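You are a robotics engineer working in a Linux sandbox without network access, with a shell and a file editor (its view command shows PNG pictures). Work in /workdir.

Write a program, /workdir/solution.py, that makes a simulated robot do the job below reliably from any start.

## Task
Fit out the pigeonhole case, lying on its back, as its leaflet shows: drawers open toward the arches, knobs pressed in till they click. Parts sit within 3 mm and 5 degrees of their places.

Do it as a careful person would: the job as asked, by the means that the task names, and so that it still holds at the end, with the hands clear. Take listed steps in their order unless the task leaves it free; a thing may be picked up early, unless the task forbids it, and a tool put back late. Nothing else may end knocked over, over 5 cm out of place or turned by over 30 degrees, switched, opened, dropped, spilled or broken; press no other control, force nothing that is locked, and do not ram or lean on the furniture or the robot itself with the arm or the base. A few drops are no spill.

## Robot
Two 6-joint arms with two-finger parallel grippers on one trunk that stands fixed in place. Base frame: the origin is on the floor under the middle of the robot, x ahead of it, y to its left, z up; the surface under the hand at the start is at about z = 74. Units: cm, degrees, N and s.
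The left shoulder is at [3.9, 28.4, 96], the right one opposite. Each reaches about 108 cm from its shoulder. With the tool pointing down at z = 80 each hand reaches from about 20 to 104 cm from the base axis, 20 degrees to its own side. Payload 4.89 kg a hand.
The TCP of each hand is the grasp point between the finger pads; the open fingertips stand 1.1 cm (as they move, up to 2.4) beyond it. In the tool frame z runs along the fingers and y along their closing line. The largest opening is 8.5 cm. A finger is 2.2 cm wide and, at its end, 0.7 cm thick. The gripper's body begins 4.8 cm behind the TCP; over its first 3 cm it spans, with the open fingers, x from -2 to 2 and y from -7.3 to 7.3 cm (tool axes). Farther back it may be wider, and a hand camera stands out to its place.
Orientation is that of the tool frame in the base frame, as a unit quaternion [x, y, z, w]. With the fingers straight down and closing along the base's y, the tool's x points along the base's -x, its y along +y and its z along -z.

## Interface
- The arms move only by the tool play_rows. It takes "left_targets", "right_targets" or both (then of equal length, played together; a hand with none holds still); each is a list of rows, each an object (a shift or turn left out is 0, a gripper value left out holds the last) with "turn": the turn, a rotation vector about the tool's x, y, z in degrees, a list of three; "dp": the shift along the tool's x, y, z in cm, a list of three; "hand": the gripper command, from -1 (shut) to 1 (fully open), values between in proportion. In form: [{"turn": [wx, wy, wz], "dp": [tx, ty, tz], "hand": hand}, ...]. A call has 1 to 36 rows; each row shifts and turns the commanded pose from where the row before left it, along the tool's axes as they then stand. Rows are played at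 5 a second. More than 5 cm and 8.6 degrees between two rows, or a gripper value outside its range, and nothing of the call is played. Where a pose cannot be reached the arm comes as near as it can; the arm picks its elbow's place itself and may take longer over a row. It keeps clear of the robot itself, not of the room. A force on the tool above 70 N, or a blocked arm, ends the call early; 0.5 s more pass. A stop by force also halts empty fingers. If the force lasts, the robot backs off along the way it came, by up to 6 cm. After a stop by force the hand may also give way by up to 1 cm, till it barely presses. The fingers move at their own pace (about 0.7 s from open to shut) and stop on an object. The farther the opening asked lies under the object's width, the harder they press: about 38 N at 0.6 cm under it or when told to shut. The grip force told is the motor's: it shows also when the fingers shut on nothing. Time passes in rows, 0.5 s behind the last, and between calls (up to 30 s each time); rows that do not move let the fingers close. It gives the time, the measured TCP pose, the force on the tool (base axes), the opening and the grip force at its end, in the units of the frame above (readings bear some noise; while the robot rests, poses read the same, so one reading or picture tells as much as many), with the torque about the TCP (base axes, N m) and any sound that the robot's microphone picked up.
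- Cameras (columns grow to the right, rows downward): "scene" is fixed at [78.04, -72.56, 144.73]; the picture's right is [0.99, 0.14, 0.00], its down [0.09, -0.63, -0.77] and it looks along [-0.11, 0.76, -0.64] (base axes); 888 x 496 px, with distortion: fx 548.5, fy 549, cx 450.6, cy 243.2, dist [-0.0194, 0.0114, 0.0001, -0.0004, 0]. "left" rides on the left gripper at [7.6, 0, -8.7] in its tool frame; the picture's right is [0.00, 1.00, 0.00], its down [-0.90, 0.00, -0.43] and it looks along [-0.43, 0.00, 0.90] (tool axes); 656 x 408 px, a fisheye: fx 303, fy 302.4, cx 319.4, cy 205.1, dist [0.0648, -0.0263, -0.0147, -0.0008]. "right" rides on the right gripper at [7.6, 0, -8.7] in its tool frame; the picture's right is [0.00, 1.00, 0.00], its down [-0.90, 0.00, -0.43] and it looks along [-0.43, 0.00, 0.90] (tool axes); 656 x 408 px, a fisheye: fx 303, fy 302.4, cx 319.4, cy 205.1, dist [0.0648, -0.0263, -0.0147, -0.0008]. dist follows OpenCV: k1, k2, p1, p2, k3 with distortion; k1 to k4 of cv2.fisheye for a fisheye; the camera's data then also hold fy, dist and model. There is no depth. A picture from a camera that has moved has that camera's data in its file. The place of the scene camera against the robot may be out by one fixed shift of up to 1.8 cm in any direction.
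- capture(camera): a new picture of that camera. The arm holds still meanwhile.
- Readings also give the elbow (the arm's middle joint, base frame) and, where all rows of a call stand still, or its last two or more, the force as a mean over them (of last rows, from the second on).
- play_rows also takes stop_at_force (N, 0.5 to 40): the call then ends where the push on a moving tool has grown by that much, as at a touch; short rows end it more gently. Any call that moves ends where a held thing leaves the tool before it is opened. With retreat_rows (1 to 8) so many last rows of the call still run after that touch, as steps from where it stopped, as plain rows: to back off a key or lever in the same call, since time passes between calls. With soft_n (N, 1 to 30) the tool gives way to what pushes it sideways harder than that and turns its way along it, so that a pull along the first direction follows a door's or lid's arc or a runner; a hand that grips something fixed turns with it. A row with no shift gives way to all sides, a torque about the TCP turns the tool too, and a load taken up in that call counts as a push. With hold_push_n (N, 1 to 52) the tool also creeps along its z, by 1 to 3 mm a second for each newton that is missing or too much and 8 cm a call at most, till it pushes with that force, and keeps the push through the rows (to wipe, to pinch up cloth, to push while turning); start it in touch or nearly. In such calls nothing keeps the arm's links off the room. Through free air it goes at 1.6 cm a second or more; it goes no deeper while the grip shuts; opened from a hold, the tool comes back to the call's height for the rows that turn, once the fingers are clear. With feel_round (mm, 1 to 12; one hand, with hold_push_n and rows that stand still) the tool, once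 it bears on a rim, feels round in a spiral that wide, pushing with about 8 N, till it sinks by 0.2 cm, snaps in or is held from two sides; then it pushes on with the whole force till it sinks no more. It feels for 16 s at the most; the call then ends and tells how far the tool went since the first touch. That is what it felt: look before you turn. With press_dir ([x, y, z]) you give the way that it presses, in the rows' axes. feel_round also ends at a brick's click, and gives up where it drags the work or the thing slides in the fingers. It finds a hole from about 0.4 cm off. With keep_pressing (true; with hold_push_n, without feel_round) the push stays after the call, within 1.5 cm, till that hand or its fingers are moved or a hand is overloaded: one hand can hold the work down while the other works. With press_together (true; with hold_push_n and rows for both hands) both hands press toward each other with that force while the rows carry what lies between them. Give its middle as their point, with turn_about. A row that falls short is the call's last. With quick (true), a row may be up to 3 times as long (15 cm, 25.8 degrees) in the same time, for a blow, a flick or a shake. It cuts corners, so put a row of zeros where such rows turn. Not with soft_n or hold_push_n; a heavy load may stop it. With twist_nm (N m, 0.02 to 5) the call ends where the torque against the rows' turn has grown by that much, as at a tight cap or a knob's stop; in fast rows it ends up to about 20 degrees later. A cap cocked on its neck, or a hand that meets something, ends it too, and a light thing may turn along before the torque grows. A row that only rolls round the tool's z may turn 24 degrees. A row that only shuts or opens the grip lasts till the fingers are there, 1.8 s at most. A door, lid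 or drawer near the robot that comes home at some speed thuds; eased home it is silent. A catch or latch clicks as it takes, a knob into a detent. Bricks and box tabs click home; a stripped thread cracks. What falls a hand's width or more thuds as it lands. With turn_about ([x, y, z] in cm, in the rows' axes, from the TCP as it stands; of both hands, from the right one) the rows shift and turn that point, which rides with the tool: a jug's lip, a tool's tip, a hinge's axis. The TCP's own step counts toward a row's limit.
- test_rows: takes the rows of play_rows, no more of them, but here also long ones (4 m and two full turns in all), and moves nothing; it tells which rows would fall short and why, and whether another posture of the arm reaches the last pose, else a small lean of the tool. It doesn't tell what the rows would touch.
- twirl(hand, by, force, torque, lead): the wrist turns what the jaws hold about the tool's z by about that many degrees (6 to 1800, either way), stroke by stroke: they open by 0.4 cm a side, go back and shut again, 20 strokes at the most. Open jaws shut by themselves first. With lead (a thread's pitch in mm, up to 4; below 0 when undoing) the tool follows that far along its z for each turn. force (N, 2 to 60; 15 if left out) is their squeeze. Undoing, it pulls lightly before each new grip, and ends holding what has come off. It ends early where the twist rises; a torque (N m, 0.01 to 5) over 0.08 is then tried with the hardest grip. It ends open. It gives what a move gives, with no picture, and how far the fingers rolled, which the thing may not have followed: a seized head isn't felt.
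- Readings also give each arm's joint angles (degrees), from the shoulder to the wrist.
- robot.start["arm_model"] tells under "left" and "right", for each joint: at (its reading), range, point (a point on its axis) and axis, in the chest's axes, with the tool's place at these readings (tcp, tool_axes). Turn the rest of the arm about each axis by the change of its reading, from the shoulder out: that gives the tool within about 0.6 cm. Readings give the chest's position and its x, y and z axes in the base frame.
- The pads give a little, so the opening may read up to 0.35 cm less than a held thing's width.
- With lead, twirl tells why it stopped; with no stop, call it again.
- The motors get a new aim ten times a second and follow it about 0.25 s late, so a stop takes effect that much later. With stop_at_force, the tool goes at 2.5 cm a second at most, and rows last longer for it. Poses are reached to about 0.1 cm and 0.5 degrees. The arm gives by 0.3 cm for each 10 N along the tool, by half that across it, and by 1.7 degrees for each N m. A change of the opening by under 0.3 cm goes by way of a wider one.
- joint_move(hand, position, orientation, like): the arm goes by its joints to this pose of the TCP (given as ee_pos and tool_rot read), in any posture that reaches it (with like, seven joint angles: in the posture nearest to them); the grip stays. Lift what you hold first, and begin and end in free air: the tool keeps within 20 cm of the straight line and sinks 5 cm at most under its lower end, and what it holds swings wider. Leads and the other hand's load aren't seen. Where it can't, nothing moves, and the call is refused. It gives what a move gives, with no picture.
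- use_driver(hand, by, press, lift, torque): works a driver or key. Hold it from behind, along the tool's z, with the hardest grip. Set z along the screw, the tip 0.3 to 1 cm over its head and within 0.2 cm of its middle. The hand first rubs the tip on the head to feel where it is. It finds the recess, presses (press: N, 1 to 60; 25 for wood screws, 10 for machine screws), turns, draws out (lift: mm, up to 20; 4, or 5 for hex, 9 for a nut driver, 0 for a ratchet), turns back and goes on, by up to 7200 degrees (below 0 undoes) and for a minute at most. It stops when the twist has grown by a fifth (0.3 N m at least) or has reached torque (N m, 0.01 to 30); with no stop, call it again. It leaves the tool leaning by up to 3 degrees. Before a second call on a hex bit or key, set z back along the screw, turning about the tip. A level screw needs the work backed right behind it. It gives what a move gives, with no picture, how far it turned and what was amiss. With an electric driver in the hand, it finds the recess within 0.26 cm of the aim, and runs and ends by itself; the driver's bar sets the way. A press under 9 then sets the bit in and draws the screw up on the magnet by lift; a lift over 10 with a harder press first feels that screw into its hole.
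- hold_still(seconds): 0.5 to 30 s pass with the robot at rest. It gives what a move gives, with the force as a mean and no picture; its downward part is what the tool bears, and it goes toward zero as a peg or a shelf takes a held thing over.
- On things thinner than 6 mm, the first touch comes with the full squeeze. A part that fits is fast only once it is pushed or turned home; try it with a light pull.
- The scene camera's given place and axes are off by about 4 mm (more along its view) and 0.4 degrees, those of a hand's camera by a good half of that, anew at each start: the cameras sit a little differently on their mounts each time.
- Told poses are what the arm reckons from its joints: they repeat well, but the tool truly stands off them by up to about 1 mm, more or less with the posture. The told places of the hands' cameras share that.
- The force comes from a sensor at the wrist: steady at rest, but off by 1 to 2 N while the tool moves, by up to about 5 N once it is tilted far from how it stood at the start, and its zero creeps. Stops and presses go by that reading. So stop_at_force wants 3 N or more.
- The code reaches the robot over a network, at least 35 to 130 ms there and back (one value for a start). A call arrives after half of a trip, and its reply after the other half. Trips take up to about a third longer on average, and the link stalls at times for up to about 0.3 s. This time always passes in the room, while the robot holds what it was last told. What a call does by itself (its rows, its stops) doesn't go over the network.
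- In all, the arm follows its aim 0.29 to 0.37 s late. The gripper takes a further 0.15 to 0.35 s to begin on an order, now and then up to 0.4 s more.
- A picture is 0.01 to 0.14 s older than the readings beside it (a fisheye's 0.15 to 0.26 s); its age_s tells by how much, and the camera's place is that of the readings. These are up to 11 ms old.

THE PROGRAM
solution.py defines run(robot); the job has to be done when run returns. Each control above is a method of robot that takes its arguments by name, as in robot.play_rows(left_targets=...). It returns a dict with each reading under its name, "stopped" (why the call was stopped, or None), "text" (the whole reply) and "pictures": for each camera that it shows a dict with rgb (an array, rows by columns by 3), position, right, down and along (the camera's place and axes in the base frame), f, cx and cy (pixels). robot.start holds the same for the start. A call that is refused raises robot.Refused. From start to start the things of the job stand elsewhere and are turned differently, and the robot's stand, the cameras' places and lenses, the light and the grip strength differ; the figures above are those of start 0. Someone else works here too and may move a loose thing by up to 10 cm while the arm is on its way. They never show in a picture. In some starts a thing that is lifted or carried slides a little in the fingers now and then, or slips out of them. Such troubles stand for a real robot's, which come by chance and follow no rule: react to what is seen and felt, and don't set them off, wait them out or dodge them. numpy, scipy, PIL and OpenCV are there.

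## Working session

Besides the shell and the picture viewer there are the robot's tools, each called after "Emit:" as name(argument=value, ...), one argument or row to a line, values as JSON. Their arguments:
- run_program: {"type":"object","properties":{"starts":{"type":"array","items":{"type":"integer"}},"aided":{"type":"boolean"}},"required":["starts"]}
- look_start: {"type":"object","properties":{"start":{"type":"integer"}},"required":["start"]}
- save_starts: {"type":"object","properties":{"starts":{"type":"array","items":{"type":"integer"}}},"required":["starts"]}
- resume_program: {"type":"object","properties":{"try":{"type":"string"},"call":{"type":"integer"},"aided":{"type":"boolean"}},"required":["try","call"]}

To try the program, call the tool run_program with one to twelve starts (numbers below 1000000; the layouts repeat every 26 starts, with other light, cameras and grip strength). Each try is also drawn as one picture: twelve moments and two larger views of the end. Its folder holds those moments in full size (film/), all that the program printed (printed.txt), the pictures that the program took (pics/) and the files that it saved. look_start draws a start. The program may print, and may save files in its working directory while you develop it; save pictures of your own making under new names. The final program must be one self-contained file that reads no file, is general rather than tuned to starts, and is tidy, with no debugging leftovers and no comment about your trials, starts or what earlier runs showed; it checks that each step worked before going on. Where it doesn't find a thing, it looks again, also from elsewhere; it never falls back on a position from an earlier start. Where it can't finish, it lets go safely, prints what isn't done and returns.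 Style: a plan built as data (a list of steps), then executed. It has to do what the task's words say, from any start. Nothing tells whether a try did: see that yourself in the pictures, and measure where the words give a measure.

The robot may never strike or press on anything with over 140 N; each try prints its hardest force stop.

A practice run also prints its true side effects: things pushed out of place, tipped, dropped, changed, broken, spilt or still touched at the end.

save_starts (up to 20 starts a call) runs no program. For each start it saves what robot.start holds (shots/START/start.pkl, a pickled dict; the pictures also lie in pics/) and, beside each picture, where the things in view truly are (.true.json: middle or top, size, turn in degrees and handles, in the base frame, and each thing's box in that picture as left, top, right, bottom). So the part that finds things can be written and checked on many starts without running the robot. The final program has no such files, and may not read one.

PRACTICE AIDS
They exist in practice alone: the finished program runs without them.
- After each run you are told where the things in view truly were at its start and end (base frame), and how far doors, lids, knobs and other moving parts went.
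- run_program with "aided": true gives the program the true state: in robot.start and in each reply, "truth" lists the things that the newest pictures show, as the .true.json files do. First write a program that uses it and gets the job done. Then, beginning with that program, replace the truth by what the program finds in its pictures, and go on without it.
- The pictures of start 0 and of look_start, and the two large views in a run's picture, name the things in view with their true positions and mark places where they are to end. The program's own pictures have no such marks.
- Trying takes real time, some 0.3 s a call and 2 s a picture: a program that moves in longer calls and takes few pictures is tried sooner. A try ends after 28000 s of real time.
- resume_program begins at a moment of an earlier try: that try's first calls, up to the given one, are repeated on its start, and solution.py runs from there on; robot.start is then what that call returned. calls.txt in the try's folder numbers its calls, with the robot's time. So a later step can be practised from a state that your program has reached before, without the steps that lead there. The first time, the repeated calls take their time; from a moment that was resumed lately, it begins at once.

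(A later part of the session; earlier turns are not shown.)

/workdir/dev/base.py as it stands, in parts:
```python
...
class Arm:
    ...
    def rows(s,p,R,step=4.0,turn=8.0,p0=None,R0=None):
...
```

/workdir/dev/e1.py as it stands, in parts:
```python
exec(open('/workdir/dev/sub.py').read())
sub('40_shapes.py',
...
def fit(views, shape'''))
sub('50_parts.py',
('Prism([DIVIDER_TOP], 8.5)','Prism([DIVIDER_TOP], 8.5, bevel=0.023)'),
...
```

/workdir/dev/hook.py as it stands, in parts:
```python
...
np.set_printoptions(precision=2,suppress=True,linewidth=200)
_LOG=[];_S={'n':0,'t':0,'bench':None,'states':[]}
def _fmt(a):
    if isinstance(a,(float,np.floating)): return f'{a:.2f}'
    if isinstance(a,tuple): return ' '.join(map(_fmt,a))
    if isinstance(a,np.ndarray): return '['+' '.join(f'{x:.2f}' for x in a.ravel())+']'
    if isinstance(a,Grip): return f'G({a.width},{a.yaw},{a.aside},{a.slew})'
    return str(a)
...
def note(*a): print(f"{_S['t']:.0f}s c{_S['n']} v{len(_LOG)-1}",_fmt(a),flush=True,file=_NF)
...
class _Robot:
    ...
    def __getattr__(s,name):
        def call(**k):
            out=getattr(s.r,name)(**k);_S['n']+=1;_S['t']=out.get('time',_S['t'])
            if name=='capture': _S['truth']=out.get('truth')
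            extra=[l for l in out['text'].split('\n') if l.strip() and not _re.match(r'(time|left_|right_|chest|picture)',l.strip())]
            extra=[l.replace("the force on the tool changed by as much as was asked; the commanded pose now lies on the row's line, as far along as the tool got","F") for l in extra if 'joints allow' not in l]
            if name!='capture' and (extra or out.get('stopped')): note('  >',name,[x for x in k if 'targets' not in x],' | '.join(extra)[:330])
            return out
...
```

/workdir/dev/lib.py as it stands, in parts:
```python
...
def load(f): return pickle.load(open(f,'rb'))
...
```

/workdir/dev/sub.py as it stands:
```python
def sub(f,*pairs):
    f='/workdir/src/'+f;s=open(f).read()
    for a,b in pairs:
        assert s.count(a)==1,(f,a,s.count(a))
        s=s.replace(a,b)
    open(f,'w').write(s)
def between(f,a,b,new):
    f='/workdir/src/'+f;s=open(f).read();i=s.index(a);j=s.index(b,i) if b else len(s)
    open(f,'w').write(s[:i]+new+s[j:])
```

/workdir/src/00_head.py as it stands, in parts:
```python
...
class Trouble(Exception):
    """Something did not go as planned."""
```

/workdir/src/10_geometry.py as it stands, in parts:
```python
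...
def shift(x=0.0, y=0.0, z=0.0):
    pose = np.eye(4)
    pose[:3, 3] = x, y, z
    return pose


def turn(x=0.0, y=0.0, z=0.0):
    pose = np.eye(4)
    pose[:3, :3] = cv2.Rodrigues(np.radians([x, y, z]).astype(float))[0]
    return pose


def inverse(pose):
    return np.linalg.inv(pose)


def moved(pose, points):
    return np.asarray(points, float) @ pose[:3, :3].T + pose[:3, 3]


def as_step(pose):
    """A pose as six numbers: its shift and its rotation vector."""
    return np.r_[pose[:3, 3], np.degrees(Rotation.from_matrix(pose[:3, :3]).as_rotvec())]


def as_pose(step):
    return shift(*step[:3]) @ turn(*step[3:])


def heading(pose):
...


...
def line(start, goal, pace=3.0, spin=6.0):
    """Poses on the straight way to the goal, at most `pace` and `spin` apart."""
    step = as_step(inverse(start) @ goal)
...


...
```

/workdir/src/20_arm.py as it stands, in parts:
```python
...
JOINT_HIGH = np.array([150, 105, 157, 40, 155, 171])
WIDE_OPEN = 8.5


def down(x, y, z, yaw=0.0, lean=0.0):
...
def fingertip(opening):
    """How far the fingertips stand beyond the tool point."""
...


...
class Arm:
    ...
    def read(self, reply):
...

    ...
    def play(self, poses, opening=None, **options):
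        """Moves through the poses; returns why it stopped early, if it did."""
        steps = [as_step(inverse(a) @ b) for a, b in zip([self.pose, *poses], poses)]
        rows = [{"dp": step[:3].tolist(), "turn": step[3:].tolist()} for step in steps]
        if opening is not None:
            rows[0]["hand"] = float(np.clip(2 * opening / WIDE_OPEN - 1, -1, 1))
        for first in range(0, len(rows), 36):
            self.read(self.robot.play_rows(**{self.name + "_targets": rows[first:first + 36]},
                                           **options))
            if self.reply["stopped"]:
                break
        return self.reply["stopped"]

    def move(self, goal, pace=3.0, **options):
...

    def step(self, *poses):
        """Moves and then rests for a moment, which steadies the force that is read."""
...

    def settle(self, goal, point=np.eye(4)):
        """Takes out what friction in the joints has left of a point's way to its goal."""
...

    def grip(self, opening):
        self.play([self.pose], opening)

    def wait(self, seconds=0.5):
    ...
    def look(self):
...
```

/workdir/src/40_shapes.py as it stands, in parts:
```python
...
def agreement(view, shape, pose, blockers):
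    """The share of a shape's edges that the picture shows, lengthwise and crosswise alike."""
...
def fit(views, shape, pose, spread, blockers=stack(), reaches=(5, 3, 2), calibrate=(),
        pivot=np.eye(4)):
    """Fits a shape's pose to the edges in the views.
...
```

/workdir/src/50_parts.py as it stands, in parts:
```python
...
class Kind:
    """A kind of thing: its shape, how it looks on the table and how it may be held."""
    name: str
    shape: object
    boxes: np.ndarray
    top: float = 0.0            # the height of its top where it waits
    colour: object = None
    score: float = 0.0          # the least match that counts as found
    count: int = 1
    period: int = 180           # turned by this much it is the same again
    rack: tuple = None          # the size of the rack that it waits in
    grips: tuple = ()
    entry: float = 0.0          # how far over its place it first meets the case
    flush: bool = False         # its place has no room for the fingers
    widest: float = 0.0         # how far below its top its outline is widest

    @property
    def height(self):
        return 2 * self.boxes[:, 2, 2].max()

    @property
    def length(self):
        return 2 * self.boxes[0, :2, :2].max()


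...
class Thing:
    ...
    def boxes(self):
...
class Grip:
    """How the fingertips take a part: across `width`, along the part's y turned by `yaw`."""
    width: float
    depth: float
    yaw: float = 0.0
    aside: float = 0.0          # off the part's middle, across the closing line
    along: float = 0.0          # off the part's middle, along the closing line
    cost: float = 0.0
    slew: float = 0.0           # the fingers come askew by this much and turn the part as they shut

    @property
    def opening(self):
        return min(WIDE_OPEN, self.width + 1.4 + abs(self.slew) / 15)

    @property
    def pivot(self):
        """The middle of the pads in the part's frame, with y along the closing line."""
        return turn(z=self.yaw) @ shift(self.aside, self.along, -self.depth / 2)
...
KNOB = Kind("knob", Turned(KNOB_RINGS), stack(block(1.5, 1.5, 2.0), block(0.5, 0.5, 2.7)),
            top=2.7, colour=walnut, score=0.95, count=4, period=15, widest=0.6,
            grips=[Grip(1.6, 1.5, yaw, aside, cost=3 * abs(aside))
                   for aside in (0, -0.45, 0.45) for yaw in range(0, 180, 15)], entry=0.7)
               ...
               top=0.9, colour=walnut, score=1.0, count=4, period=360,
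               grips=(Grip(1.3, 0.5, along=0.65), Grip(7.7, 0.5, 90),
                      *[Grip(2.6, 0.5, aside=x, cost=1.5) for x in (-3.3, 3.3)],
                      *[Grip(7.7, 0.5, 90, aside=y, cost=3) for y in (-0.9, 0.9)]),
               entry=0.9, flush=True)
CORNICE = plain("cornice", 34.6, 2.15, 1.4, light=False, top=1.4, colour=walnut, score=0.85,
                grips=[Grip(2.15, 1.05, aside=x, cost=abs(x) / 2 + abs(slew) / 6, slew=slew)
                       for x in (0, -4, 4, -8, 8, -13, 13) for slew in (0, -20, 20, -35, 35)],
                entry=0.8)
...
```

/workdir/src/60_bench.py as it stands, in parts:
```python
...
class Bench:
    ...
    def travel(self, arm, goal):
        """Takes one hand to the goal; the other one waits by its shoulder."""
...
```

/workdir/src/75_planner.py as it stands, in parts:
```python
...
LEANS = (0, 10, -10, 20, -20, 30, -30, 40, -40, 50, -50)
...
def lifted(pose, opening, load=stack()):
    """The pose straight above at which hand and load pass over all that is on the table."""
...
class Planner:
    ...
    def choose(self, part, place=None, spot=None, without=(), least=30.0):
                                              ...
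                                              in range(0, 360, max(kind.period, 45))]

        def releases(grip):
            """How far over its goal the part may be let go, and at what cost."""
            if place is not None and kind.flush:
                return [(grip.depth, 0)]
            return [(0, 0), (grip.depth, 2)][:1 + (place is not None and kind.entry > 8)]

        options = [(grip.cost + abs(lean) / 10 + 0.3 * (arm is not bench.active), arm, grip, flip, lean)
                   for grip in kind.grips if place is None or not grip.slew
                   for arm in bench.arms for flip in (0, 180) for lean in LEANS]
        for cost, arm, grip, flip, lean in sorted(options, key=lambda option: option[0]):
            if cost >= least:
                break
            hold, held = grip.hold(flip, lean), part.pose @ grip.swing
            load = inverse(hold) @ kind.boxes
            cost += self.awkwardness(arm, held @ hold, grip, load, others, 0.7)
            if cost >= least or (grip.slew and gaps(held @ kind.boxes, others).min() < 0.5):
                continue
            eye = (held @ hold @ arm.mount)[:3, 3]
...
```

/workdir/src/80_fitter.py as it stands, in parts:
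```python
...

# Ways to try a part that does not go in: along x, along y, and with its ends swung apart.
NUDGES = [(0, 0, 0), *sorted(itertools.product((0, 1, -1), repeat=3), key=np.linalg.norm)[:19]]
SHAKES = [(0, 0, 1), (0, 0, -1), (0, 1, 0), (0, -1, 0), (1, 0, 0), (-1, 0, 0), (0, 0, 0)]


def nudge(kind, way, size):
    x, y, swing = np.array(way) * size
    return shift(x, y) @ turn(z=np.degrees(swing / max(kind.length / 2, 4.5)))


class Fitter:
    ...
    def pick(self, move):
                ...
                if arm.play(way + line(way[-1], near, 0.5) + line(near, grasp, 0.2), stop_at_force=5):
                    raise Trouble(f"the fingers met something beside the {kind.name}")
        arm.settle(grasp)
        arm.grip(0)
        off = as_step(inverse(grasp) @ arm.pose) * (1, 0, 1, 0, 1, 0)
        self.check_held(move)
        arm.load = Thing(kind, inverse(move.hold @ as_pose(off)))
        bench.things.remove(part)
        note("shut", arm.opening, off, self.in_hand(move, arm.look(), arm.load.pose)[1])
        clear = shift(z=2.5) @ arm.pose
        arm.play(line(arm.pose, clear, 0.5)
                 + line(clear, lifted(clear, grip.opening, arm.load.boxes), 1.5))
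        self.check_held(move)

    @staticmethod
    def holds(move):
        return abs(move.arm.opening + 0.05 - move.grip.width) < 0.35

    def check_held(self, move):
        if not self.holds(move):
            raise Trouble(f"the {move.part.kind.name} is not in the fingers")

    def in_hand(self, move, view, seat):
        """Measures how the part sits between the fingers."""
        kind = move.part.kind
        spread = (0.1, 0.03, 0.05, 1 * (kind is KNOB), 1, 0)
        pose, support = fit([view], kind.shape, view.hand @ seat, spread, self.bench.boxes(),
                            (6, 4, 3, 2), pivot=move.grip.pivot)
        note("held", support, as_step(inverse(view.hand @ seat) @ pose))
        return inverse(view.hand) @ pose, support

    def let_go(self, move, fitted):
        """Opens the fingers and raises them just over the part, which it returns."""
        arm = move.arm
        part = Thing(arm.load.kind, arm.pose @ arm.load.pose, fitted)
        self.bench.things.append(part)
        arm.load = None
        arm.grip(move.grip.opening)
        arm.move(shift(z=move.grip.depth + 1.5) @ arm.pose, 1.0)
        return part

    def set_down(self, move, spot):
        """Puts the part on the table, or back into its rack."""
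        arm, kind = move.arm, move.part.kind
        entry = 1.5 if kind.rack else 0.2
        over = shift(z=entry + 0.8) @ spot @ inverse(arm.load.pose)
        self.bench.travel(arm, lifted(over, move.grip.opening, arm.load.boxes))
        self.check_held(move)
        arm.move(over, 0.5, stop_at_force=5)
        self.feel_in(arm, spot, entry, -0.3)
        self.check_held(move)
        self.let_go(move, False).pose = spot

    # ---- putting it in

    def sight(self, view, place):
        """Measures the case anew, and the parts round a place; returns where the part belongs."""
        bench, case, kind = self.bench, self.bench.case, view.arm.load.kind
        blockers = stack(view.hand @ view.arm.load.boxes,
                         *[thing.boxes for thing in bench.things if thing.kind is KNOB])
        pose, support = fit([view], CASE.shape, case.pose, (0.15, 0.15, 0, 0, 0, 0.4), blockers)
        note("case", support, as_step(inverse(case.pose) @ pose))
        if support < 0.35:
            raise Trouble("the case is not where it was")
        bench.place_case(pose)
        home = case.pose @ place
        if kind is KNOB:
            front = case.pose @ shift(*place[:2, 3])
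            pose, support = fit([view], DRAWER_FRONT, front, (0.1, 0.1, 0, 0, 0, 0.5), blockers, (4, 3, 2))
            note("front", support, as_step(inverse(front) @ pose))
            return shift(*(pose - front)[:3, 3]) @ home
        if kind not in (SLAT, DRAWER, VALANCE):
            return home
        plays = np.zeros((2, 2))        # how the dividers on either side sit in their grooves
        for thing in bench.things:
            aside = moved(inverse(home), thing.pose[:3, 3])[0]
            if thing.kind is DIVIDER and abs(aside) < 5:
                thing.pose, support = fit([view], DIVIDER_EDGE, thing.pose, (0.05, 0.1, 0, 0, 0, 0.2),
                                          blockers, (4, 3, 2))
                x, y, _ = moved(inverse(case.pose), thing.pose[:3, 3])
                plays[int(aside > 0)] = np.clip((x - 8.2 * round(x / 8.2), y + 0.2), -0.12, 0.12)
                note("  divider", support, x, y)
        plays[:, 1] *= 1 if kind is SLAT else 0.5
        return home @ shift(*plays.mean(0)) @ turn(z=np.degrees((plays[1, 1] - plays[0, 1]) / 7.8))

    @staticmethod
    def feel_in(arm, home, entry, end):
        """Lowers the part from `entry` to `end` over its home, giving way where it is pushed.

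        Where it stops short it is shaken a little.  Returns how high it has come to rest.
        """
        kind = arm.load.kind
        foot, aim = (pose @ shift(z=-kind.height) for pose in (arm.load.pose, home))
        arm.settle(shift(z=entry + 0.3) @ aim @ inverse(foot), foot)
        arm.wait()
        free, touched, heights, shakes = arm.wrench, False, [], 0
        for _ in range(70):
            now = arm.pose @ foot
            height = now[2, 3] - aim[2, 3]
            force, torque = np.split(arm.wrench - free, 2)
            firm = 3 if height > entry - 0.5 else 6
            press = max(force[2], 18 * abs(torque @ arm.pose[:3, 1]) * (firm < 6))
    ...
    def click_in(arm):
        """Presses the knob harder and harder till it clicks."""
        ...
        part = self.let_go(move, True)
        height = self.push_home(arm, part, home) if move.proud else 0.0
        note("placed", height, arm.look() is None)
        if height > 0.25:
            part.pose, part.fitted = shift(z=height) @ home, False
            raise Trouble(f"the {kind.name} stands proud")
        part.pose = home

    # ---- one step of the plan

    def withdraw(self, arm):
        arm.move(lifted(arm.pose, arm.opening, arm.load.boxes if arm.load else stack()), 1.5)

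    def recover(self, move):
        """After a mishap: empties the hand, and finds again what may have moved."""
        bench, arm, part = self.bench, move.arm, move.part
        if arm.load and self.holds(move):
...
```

```bash
cd /workdir; export OMP_NUM_THREADS=1; cp -r src dev/src_018; cat > dev/e2.py <<'E'
exec(open('/workdir/dev/sub.py').read())
sub('20_arm.py',
('WIDE_OPEN = 8.5\n','WIDE_OPEN = 8.5\nSENSOR = 14.5       # how far behind the tool point the force is measured\n'),
('''            self.read(self.robot.play_rows(**{self.name + "_targets": rows[first:first + 36]},
                                           **options))
''','''            try:
                self.read(self.robot.play_rows(**{self.name + "_targets": rows[first:first + 36]},
                                               **options))
            except self.robot.Refused as refusal:
                raise Trouble(f"the {self.name} arm refused to move ({refusal})") from None
'''),
('''    def grip(self, opening):
''','''    def contact(self, free, point):
        """What bears on a point of the load, against the reading `free` taken in the air.

        Returns the force, the twist about the upright through the point (N cm) and the torque
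        about the closing line.  The force reading wanders by a newton, the torque about the
        sensor hardly at all, so only what both bear out is believed.
        """
        force, torque = np.split((self.wrench - free) * (1, 1, 1, 100, 100, 100), 2)
        behind = -SENSOR * self.pose[:3, 2]
        lever = self.pose[:3, 3] + behind - point
        at_sensor = torque - np.cross(behind, force)
        at_point = at_sensor + np.cross(lever, force)
        levered = force - np.cross(at_point, lever) / (lever @ lever)
        return (np.r_[np.median([0 * force, force, levered], 0)[:2], force[2]], at_point[2],
                min(abs(np.array([torque, at_sensor]) @ self.pose[:3, 1])))

    def grip(self, opening):
'''))
sub('50_parts.py',
('''    cost: float = 0.0
    slew''','''    cost: float = 0.0
    risk: float = 0.0           # a further cost where the part is to be fitted with this grip
    slew'''),
('''grips=(Grip(1.3, 0.5, along=0.65), Grip(7.7, 0.5, 90),
                      *[Grip(2.6, 0.5, aside=x, cost=1.5) for x in (-3.3, 3.3)],
''','''grips=(Grip(7.7, 0.5, 90), Grip(1.3, 0.5, along=0.65, risk=6),
                      *[Grip(2.6, 0.5, aside=x, cost=1.5, risk=np.inf) for x in (-3.3, 3.3)],
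'''),
('''grips=[Grip(2.15, 1.05, aside=x, cost=abs(x) / 2 + abs(slew) / 6, slew=slew)
''','''grips=[Grip(2.15, 1.05, aside=x, cost=abs(x) / 2 + abs(slew) / 6, slew=slew,
                            risk=np.inf if slew else 0)
'''),
('''    widest: float = 0.0 ''','''    thumb: tuple = (0, 0, 0)    # where it is pushed home
    widest: float = 0.0 '''),
('entry=0.9, flush=True)','entry=0.9, flush=True, thumb=(1.5, 0.55, 0))'))
sub('75_planner.py',
('''        options = [(grip.cost + abs(lean) / 10 + 0.3 * (arm is not bench.active), arm, grip, flip, lean)
                   for grip in kind.grips if place is None or not grip.slew
                   for arm in bench.arms for flip in (0, 180) for lean in LEANS]
''','''        options = [(grip.cost + (0 if place is None else grip.risk) + abs(lean) / 10
                    + 0.3 * (arm is not bench.active), arm, grip, flip, lean)
                   for grip in kind.grips for arm in bench.arms for flip in (0, 180) for lean in LEANS]
'''))
between('80_fitter.py','# Ways to try','def nudge','''# Ways to try a part that does not go in: along x, along y, and with its ends swung apart.
SHAKES = [(0, 0, 1), (0, 0, -1), (0, 1, 0), (0, -1, 0), (1, 0, 0), (-1, 0, 0), (0, 0, 0)]
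NUDGES = [(0, 0, 0), (0, 0, 0), *SHAKES, (0, 1, 1), (0, -1, -1), (0, 1, -1), (0, -1, 1)]
HOVER = 1.3     # a part is aimed from this far over where it meets the case


''')
sub('80_fitter.py',
('''        note("shut", arm.opening, off, self.in_hand(move, arm.look(), arm.load.pose)[1])
''','''        spread = (0.07, 0.03, 0, 1 * (kind is KNOB), 0, 0)
        view = arm.look()
        pose, support = fit([view], kind.shape, view.hand @ arm.load.pose, spread, others, pivot=grip.pivot)
        note("shut", arm.opening, off, support, as_step(inverse(view.hand @ arm.load.pose) @ pose))
        arm.load.pose = inverse(view.hand) @ pose
'''))
between('80_fitter.py','    def in_hand','    def let_go','''    def in_hand(self, move, view, pitches=(0,)):
        """Measures how the part sits in the fingers: it may have slid down or swung round."""
        kind, pivot, others = move.part.kind, move.grip.pivot, self.bench.boxes()
        last, spread = view.hand @ move.arm.load.pose, (0.02, 0.03, 0.06, 1 * (kind is KNOB), 1, 0)
        tried = []
        for slide, pitch in itertools.product(np.arange(0, min(move.grip.depth, 1.1), 0.25), pitches):
            guess = shift(z=-slide) @ last @ pivot @ turn(y=pitch) @ inverse(pivot)
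            pose = fit([view], kind.shape, guess, spread, others, (4, 3, 2), pivot=pivot)[0]
            doubt = 0.15 * bool(slide) + 0.015 * abs(pitch)
            tried.append((agreement(view, kind.shape, pose, others) - doubt, pose))
        score, pose = max(tried, key=lambda entry: entry[0])
        note("held", score, tried[0][0], as_step(inverse(last @ pivot) @ pose @ pivot))
        move.arm.load.pose = inverse(view.hand) @ pose

''')
between('80_fitter.py','    def set_down','    # ---- putting it in','''    def set_down(self, move, spot):
        """Puts the part on the table, or back into its rack."""
        arm, kind = move.arm, move.part.kind
        entry = 1.5 if kind.rack else 0.2
        over = shift(z=entry + HOVER) @ spot @ inverse(arm.load.pose)
        self.bench.travel(arm, lifted(over, move.grip.opening, arm.load.boxes))
        self.check_held(move)
        arm.move(over, 0.5, stop_at_force=5)
        self.feel_in(arm, spot, entry, -0.3)
        self.check_held(move)
        self.let_go(move, False).pose = spot

''')
between('80_fitter.py','    @staticmethod\n    def feel_in','    @staticmethod\n    def click_in','''    @staticmethod
    def feel_in(arm, home, entry, end):
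        """Lowers the part from `entry` to `end` over its home, giving way where it is pushed.

        Where it stops short it is shaken a little.  Returns how high it has come to rest.
        """
        kind = arm.load.kind
        foot, aim = (pose @ shift(z=-kind.height) for pose in (arm.load.pose, home))
        start = shift(z=entry + 0.3) @ aim @ inverse(foot)
        arm.move(shift(z=max(0, arm.pose[2, 3] - start[2, 3])) @ start, 0.5)
        if arm.move(start, 0.1, stop_at_force=3.5):
            return (arm.pose @ foot - aim)[2, 3]
        arm.settle(start, foot)
        arm.wait()
        free, touched, heights, shakes = arm.wrench, False, [], 0
        for _ in range(70):
            now = arm.pose @ foot
            height = now[2, 3] - aim[2, 3]
            force, twist, pivoting = arm.contact(free, now[:3, 3])
            guided = height < entry - 1
            firm, press = (6, force[2]) if guided else (3, max(force[2], pivoting / 5.5))
            note("   feel", as_step(inverse(aim) @ now), force, twist, pivoting)
            heights = heights + [height] if press > 0.6 * firm else []
            stalled = len(heights) > 2 and heights[-3] - height < 0.04
            if height < end + 0.05 or (stalled and (shakes > 1 or height < max(end + 0.15, 0.15, entry - 3))):
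                break
            if stalled:
                note("   shake")
                shakes, heights = shakes + 1, []
                arm.step(*[now @ nudge(kind, way, 0.1 + 0.06 * shakes) @ inverse(foot)
                           for way in SHAKES for _ in range(2)])
                continue
            touched = touched or press > 1.5 or height < entry - 0.3
            if touched:
                push = np.r_[force[:2], 0.6 * twist / max(kind.length / 2, 6)]
                give = 0.03 * (push - push.clip(-0.35, 0.35)).clip(-3, 3)
                goal = shift(*give[:2]) @ now @ nudge(kind, (0, 0, 1), give[2].clip(-0.04, 0.04))
            else:
                goal = now @ as_pose(0.7 * as_step(inverse(now) @ shift(z=height) @ aim))
            if guided and height > max(end, 0) + 0.9 and press < 4:
                goal = shift(z=-min(2.5, height - max(end, 0) - 0.3)) @ goal
                if arm.play(line(arm.pose, goal @ inverse(foot), 0.3) + [goal @ inverse(foot)] * 2,
                            stop_at_force=8):
                    return (arm.pose @ foot - aim)[2, 3]
            else:
                pace = 0.2 if height < entry - 0.35 and press < 1.2 else 0.03 * (firm + 0.5 - press)
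                arm.step(shift(z=-np.clip(pace, -0.05, height - end)) @ goal @ inverse(foot))
        return height

    def insert(self, move):
        """Brings the part over its place, aims it by sight and feels it in."""
        bench, arm, kind = self.bench, move.arm, move.part.kind
        turned = turn(z=45 * round((heading(move.goal) - heading(bench.case.pose)) / 45))
        home, nudges = bench.case.pose @ move.place @ turned, iter(NUDGES)

        def tool(height):
            return shift(z=height) @ home @ inverse(arm.load.pose)

        bench.travel(arm, lifted(tool(kind.entry + 2.5), move.grip.opening, arm.load.boxes))
        for attempt in range(len(NUDGES) + 1):
            self.check_held(move)
            view = arm.look()
            self.in_hand(move, view, (0, -2.5, 2.5, -5, 5, -8, 8) if attempt > 1 else (0,))
            home = self.sight(view, move.place) @ turned
            if not attempt:
                arm.move(tool(kind.entry + HOVER), 0.5, stop_at_force=6)
                continue
            arm.clicked, way = False, next(nudges)
            height = self.feel_in(arm, home @ nudge(kind, way, 0.22), kind.entry, move.proud or -0.3)
            note("rest", way, height)
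            if height < max(kind.entry - 3, (kind.entry + move.proud) / 2 - 0.05) or arm.clicked:
                self.check_held(move)
                return home
            if height > kind.entry + 0.2:       # it hangs lower than was thought
                arm.load.pose, height = arm.load.pose @ shift(z=kind.entry - height), kind.entry
                nudges = iter(NUDGES)
            arm.move(shift(z=kind.entry + HOVER - height) @ arm.pose, 0.4)
        raise Trouble(f"the {kind.name} does not go in")

''')
between('80_fitter.py','    @staticmethod\n    def push_home','    # ---- one step','''    @staticmethod
    def push_home(arm, kind, home):
        """Pushes a part down with the shut fingers; returns how far it still stands proud."""
        arm.grip(0)
        corner = shift(1.1 * np.clip(-10 * arm.pose[2, 0], -1, 1), 0, fingertip(0))
        goal = shift(*moved(home, kind.thumb) - (arm.pose @ corner)[:3, 3]) @ arm.pose
        arm.move(shift(z=arm.pose[2, 3] - goal[2, 3]) @ goal)
        for size, force in ((0, 4), (0.15, 6), (0.3, 10), (0.45, 15)):
            if size:
                arm.step(*[shift(*home[:3, :2] @ way[:2] * size) @ arm.pose
                           for way in SHAKES[2:] for _ in range(2)])
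            arm.move(shift(z=goal[2, 3] - 0.2 - arm.pose[2, 3]) @ arm.pose, 0.15, stop_at_force=force)
            height = arm.pose[2, 3] - goal[2, 3]
            note("push", height, arm.wrench)
            if height < 0.2:
                break
        arm.move(shift(z=3) @ arm.pose, 1.5)
        return height

    def fit_in(self, move):
        """Fits the part that is in the fingers, and checks by touch and sight that it is home."""
        bench, arm, kind = self.bench, move.arm, move.part.kind
        home = self.insert(move)
        if kind is KNOB:
            self.click_in(arm)
        part = self.let_go(move, True)
        height = 0.0 if kind is KNOB else self.push_home(arm, kind, home)
        view = arm.look()
        pose, support = fit([view], kind.shape, home, (0.1, 0.1, 0, 0, 0, 0.5), bench.boxes(part), (4, 3, 2))
        note("placed", height, support, as_step(inverse(home) @ pose))
        if height > 0.25:
            part.pose, part.fitted = shift(z=height) @ home, False
            raise Trouble(f"the {kind.name} stands proud")
        part.pose = home

''')
E
python dev/e2.py; python - <<'E'
s=open('/workdir/dev/hook.py').read()
s=s.replace("        def call(**k):\n","        def call(**k):\n            if _S['t']>_LIMIT: raise RuntimeError('dev time limit')\n")
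s=s.replace("_LOG=[];","_LIMIT=3600;_LOG=[];")
s=s.replace("    if isinstance(a,Grip)","    if isinstance(a,Grip)")
open('/workdir/dev/hook.py','w').write(s)
E
sh dev/mk.sh; cat dev/t27.py
```

```text
exec(open('/workdir/dev/lib.py').read())
def world(n):
    b=bench_of(n);b.things=[];b.unknown=stack();r=0;b.active=b.arms[0]
    for k,p in load(f'/workdir/dev/found{n}.pkl'):
        if k=='rack': kind=Kind('rack',None,stack(block(*(DIVIDER,SLAT)[r].rack,1.9,top=-7)));r+=1
        else: kind=KN[k]
        if kind is DRAWER: p=min([tpose(t) for t in truth(n) if 'drawer' in t['name']],key=lambda q:distance(p,q))
        b.things.append(Thing(kind,p))
    b.case=b.things[0];return b
if __name__=='__main__':
  for n in map(int,sys.argv[1:]):
    b=world(n);P=Planner(b);o=f'{n}:';T=time.time()
    for kind,places in PLAN:
        o+=' '+kind.name[:3].upper();places=list(places)
        for leg in range(9):
            parts=[t for t in b.things if t.kind is kind and not t.fitted]
            if not parts: break
            try: m=P.plan(parts,places)
            except Trouble: o+=' FAIL';break
            home=m.place is not None
            lean=round(np.degrees(np.arcsin(m.hold[2,0])))
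            o+=' '+m.arm.name[0]+(f'{lean}' if lean else '')+(f'a{m.grip.aside}' if m.grip.aside else '')+(f's{m.grip.slew}' if m.grip.slew else '')+(f'w' if m.grip.width!=kind.grips[0].width else '')+(f'({m.cost:.0f})' if m.cost>2.5 else '')+('' if home else '>')
            b.things.remove(m.part);b.things.append(Thing(kind,m.goal,home));b.active=m.arm
            places=[p for p in places if p is not m.place]
    print(o,f'{time.time()-T:.0f}s',flush=True)
```

```bash
cd /workdir; export OMP_NUM_THREADS=1; (timeout 560 python dev/t27.py 0 2 4 6 8 10 12 14 16 18 20 22 24 > /tmp/p0.txt 2>&1 &) ; timeout 560 python dev/t27.py 1 3 5 7 9 11 13 15 17 19 21 23 > /tmp/p1.txt 2>&1; sleep 15; cat /tmp/p0.txt /tmp/p1.txt | sort -n | sed 's/ DIV.*VAL/ VAL/'
```

```text
0: VAL r r l-10 r20a3.3w(4)> r COR r 13s
1: VAL r r r r-10 COR r-10 6s
2: VAL l l-10 l-10(3) lw> l COR r-40(5)> l 30s
3: VAL r r r rw> r COR r 6s
4: VAL r r r r COR r-30(3) 4s
5: VAL l l10 l-10 r20(4) COR r 5s
6: VAL r r r ra0.9(3) COR r 4s
7: VAL l l-10 r30(3) rw> r COR r 27s
8: VAL l l l l COR r50(6)> r 3s
9: VAL l l lw> l r50a0.9(11)> l COR r-10> l 8s
10: VAL r l l r10w> r COR r 5s
11: VAL l l l rw> l COR r-20(3)> l 5s
12: VAL l l r r-10 COR r-40(4) 20s
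13: VAL l l-10 rw> r rw> r COR r 17s
14: VAL l l-10 rw> r r-30(3)> l COR r10 10s
15: VAL r r-10 r r40w(4)> r COR r-40s-35(10)> r 9s
16: VAL r l l-10 lw> l COR r-20(3) 10s
17: VAL l l r rw> r COR r-30s-20(7)> l 7s
18: VAL r r r ra0.9(3) COR r 7s
19: VAL r r r r-10 COR r30(3) 4s
20: VAL l l r r COR r10 1s
21: VAL l l l l-10(3) COR r-40s-35(11)> l 5s
22: VAL l l r r-20w> l COR r> l 4s
23: VAL r r r r-10 COR r-30(4) 17s
24: VAL r r r r COR r 6s
```

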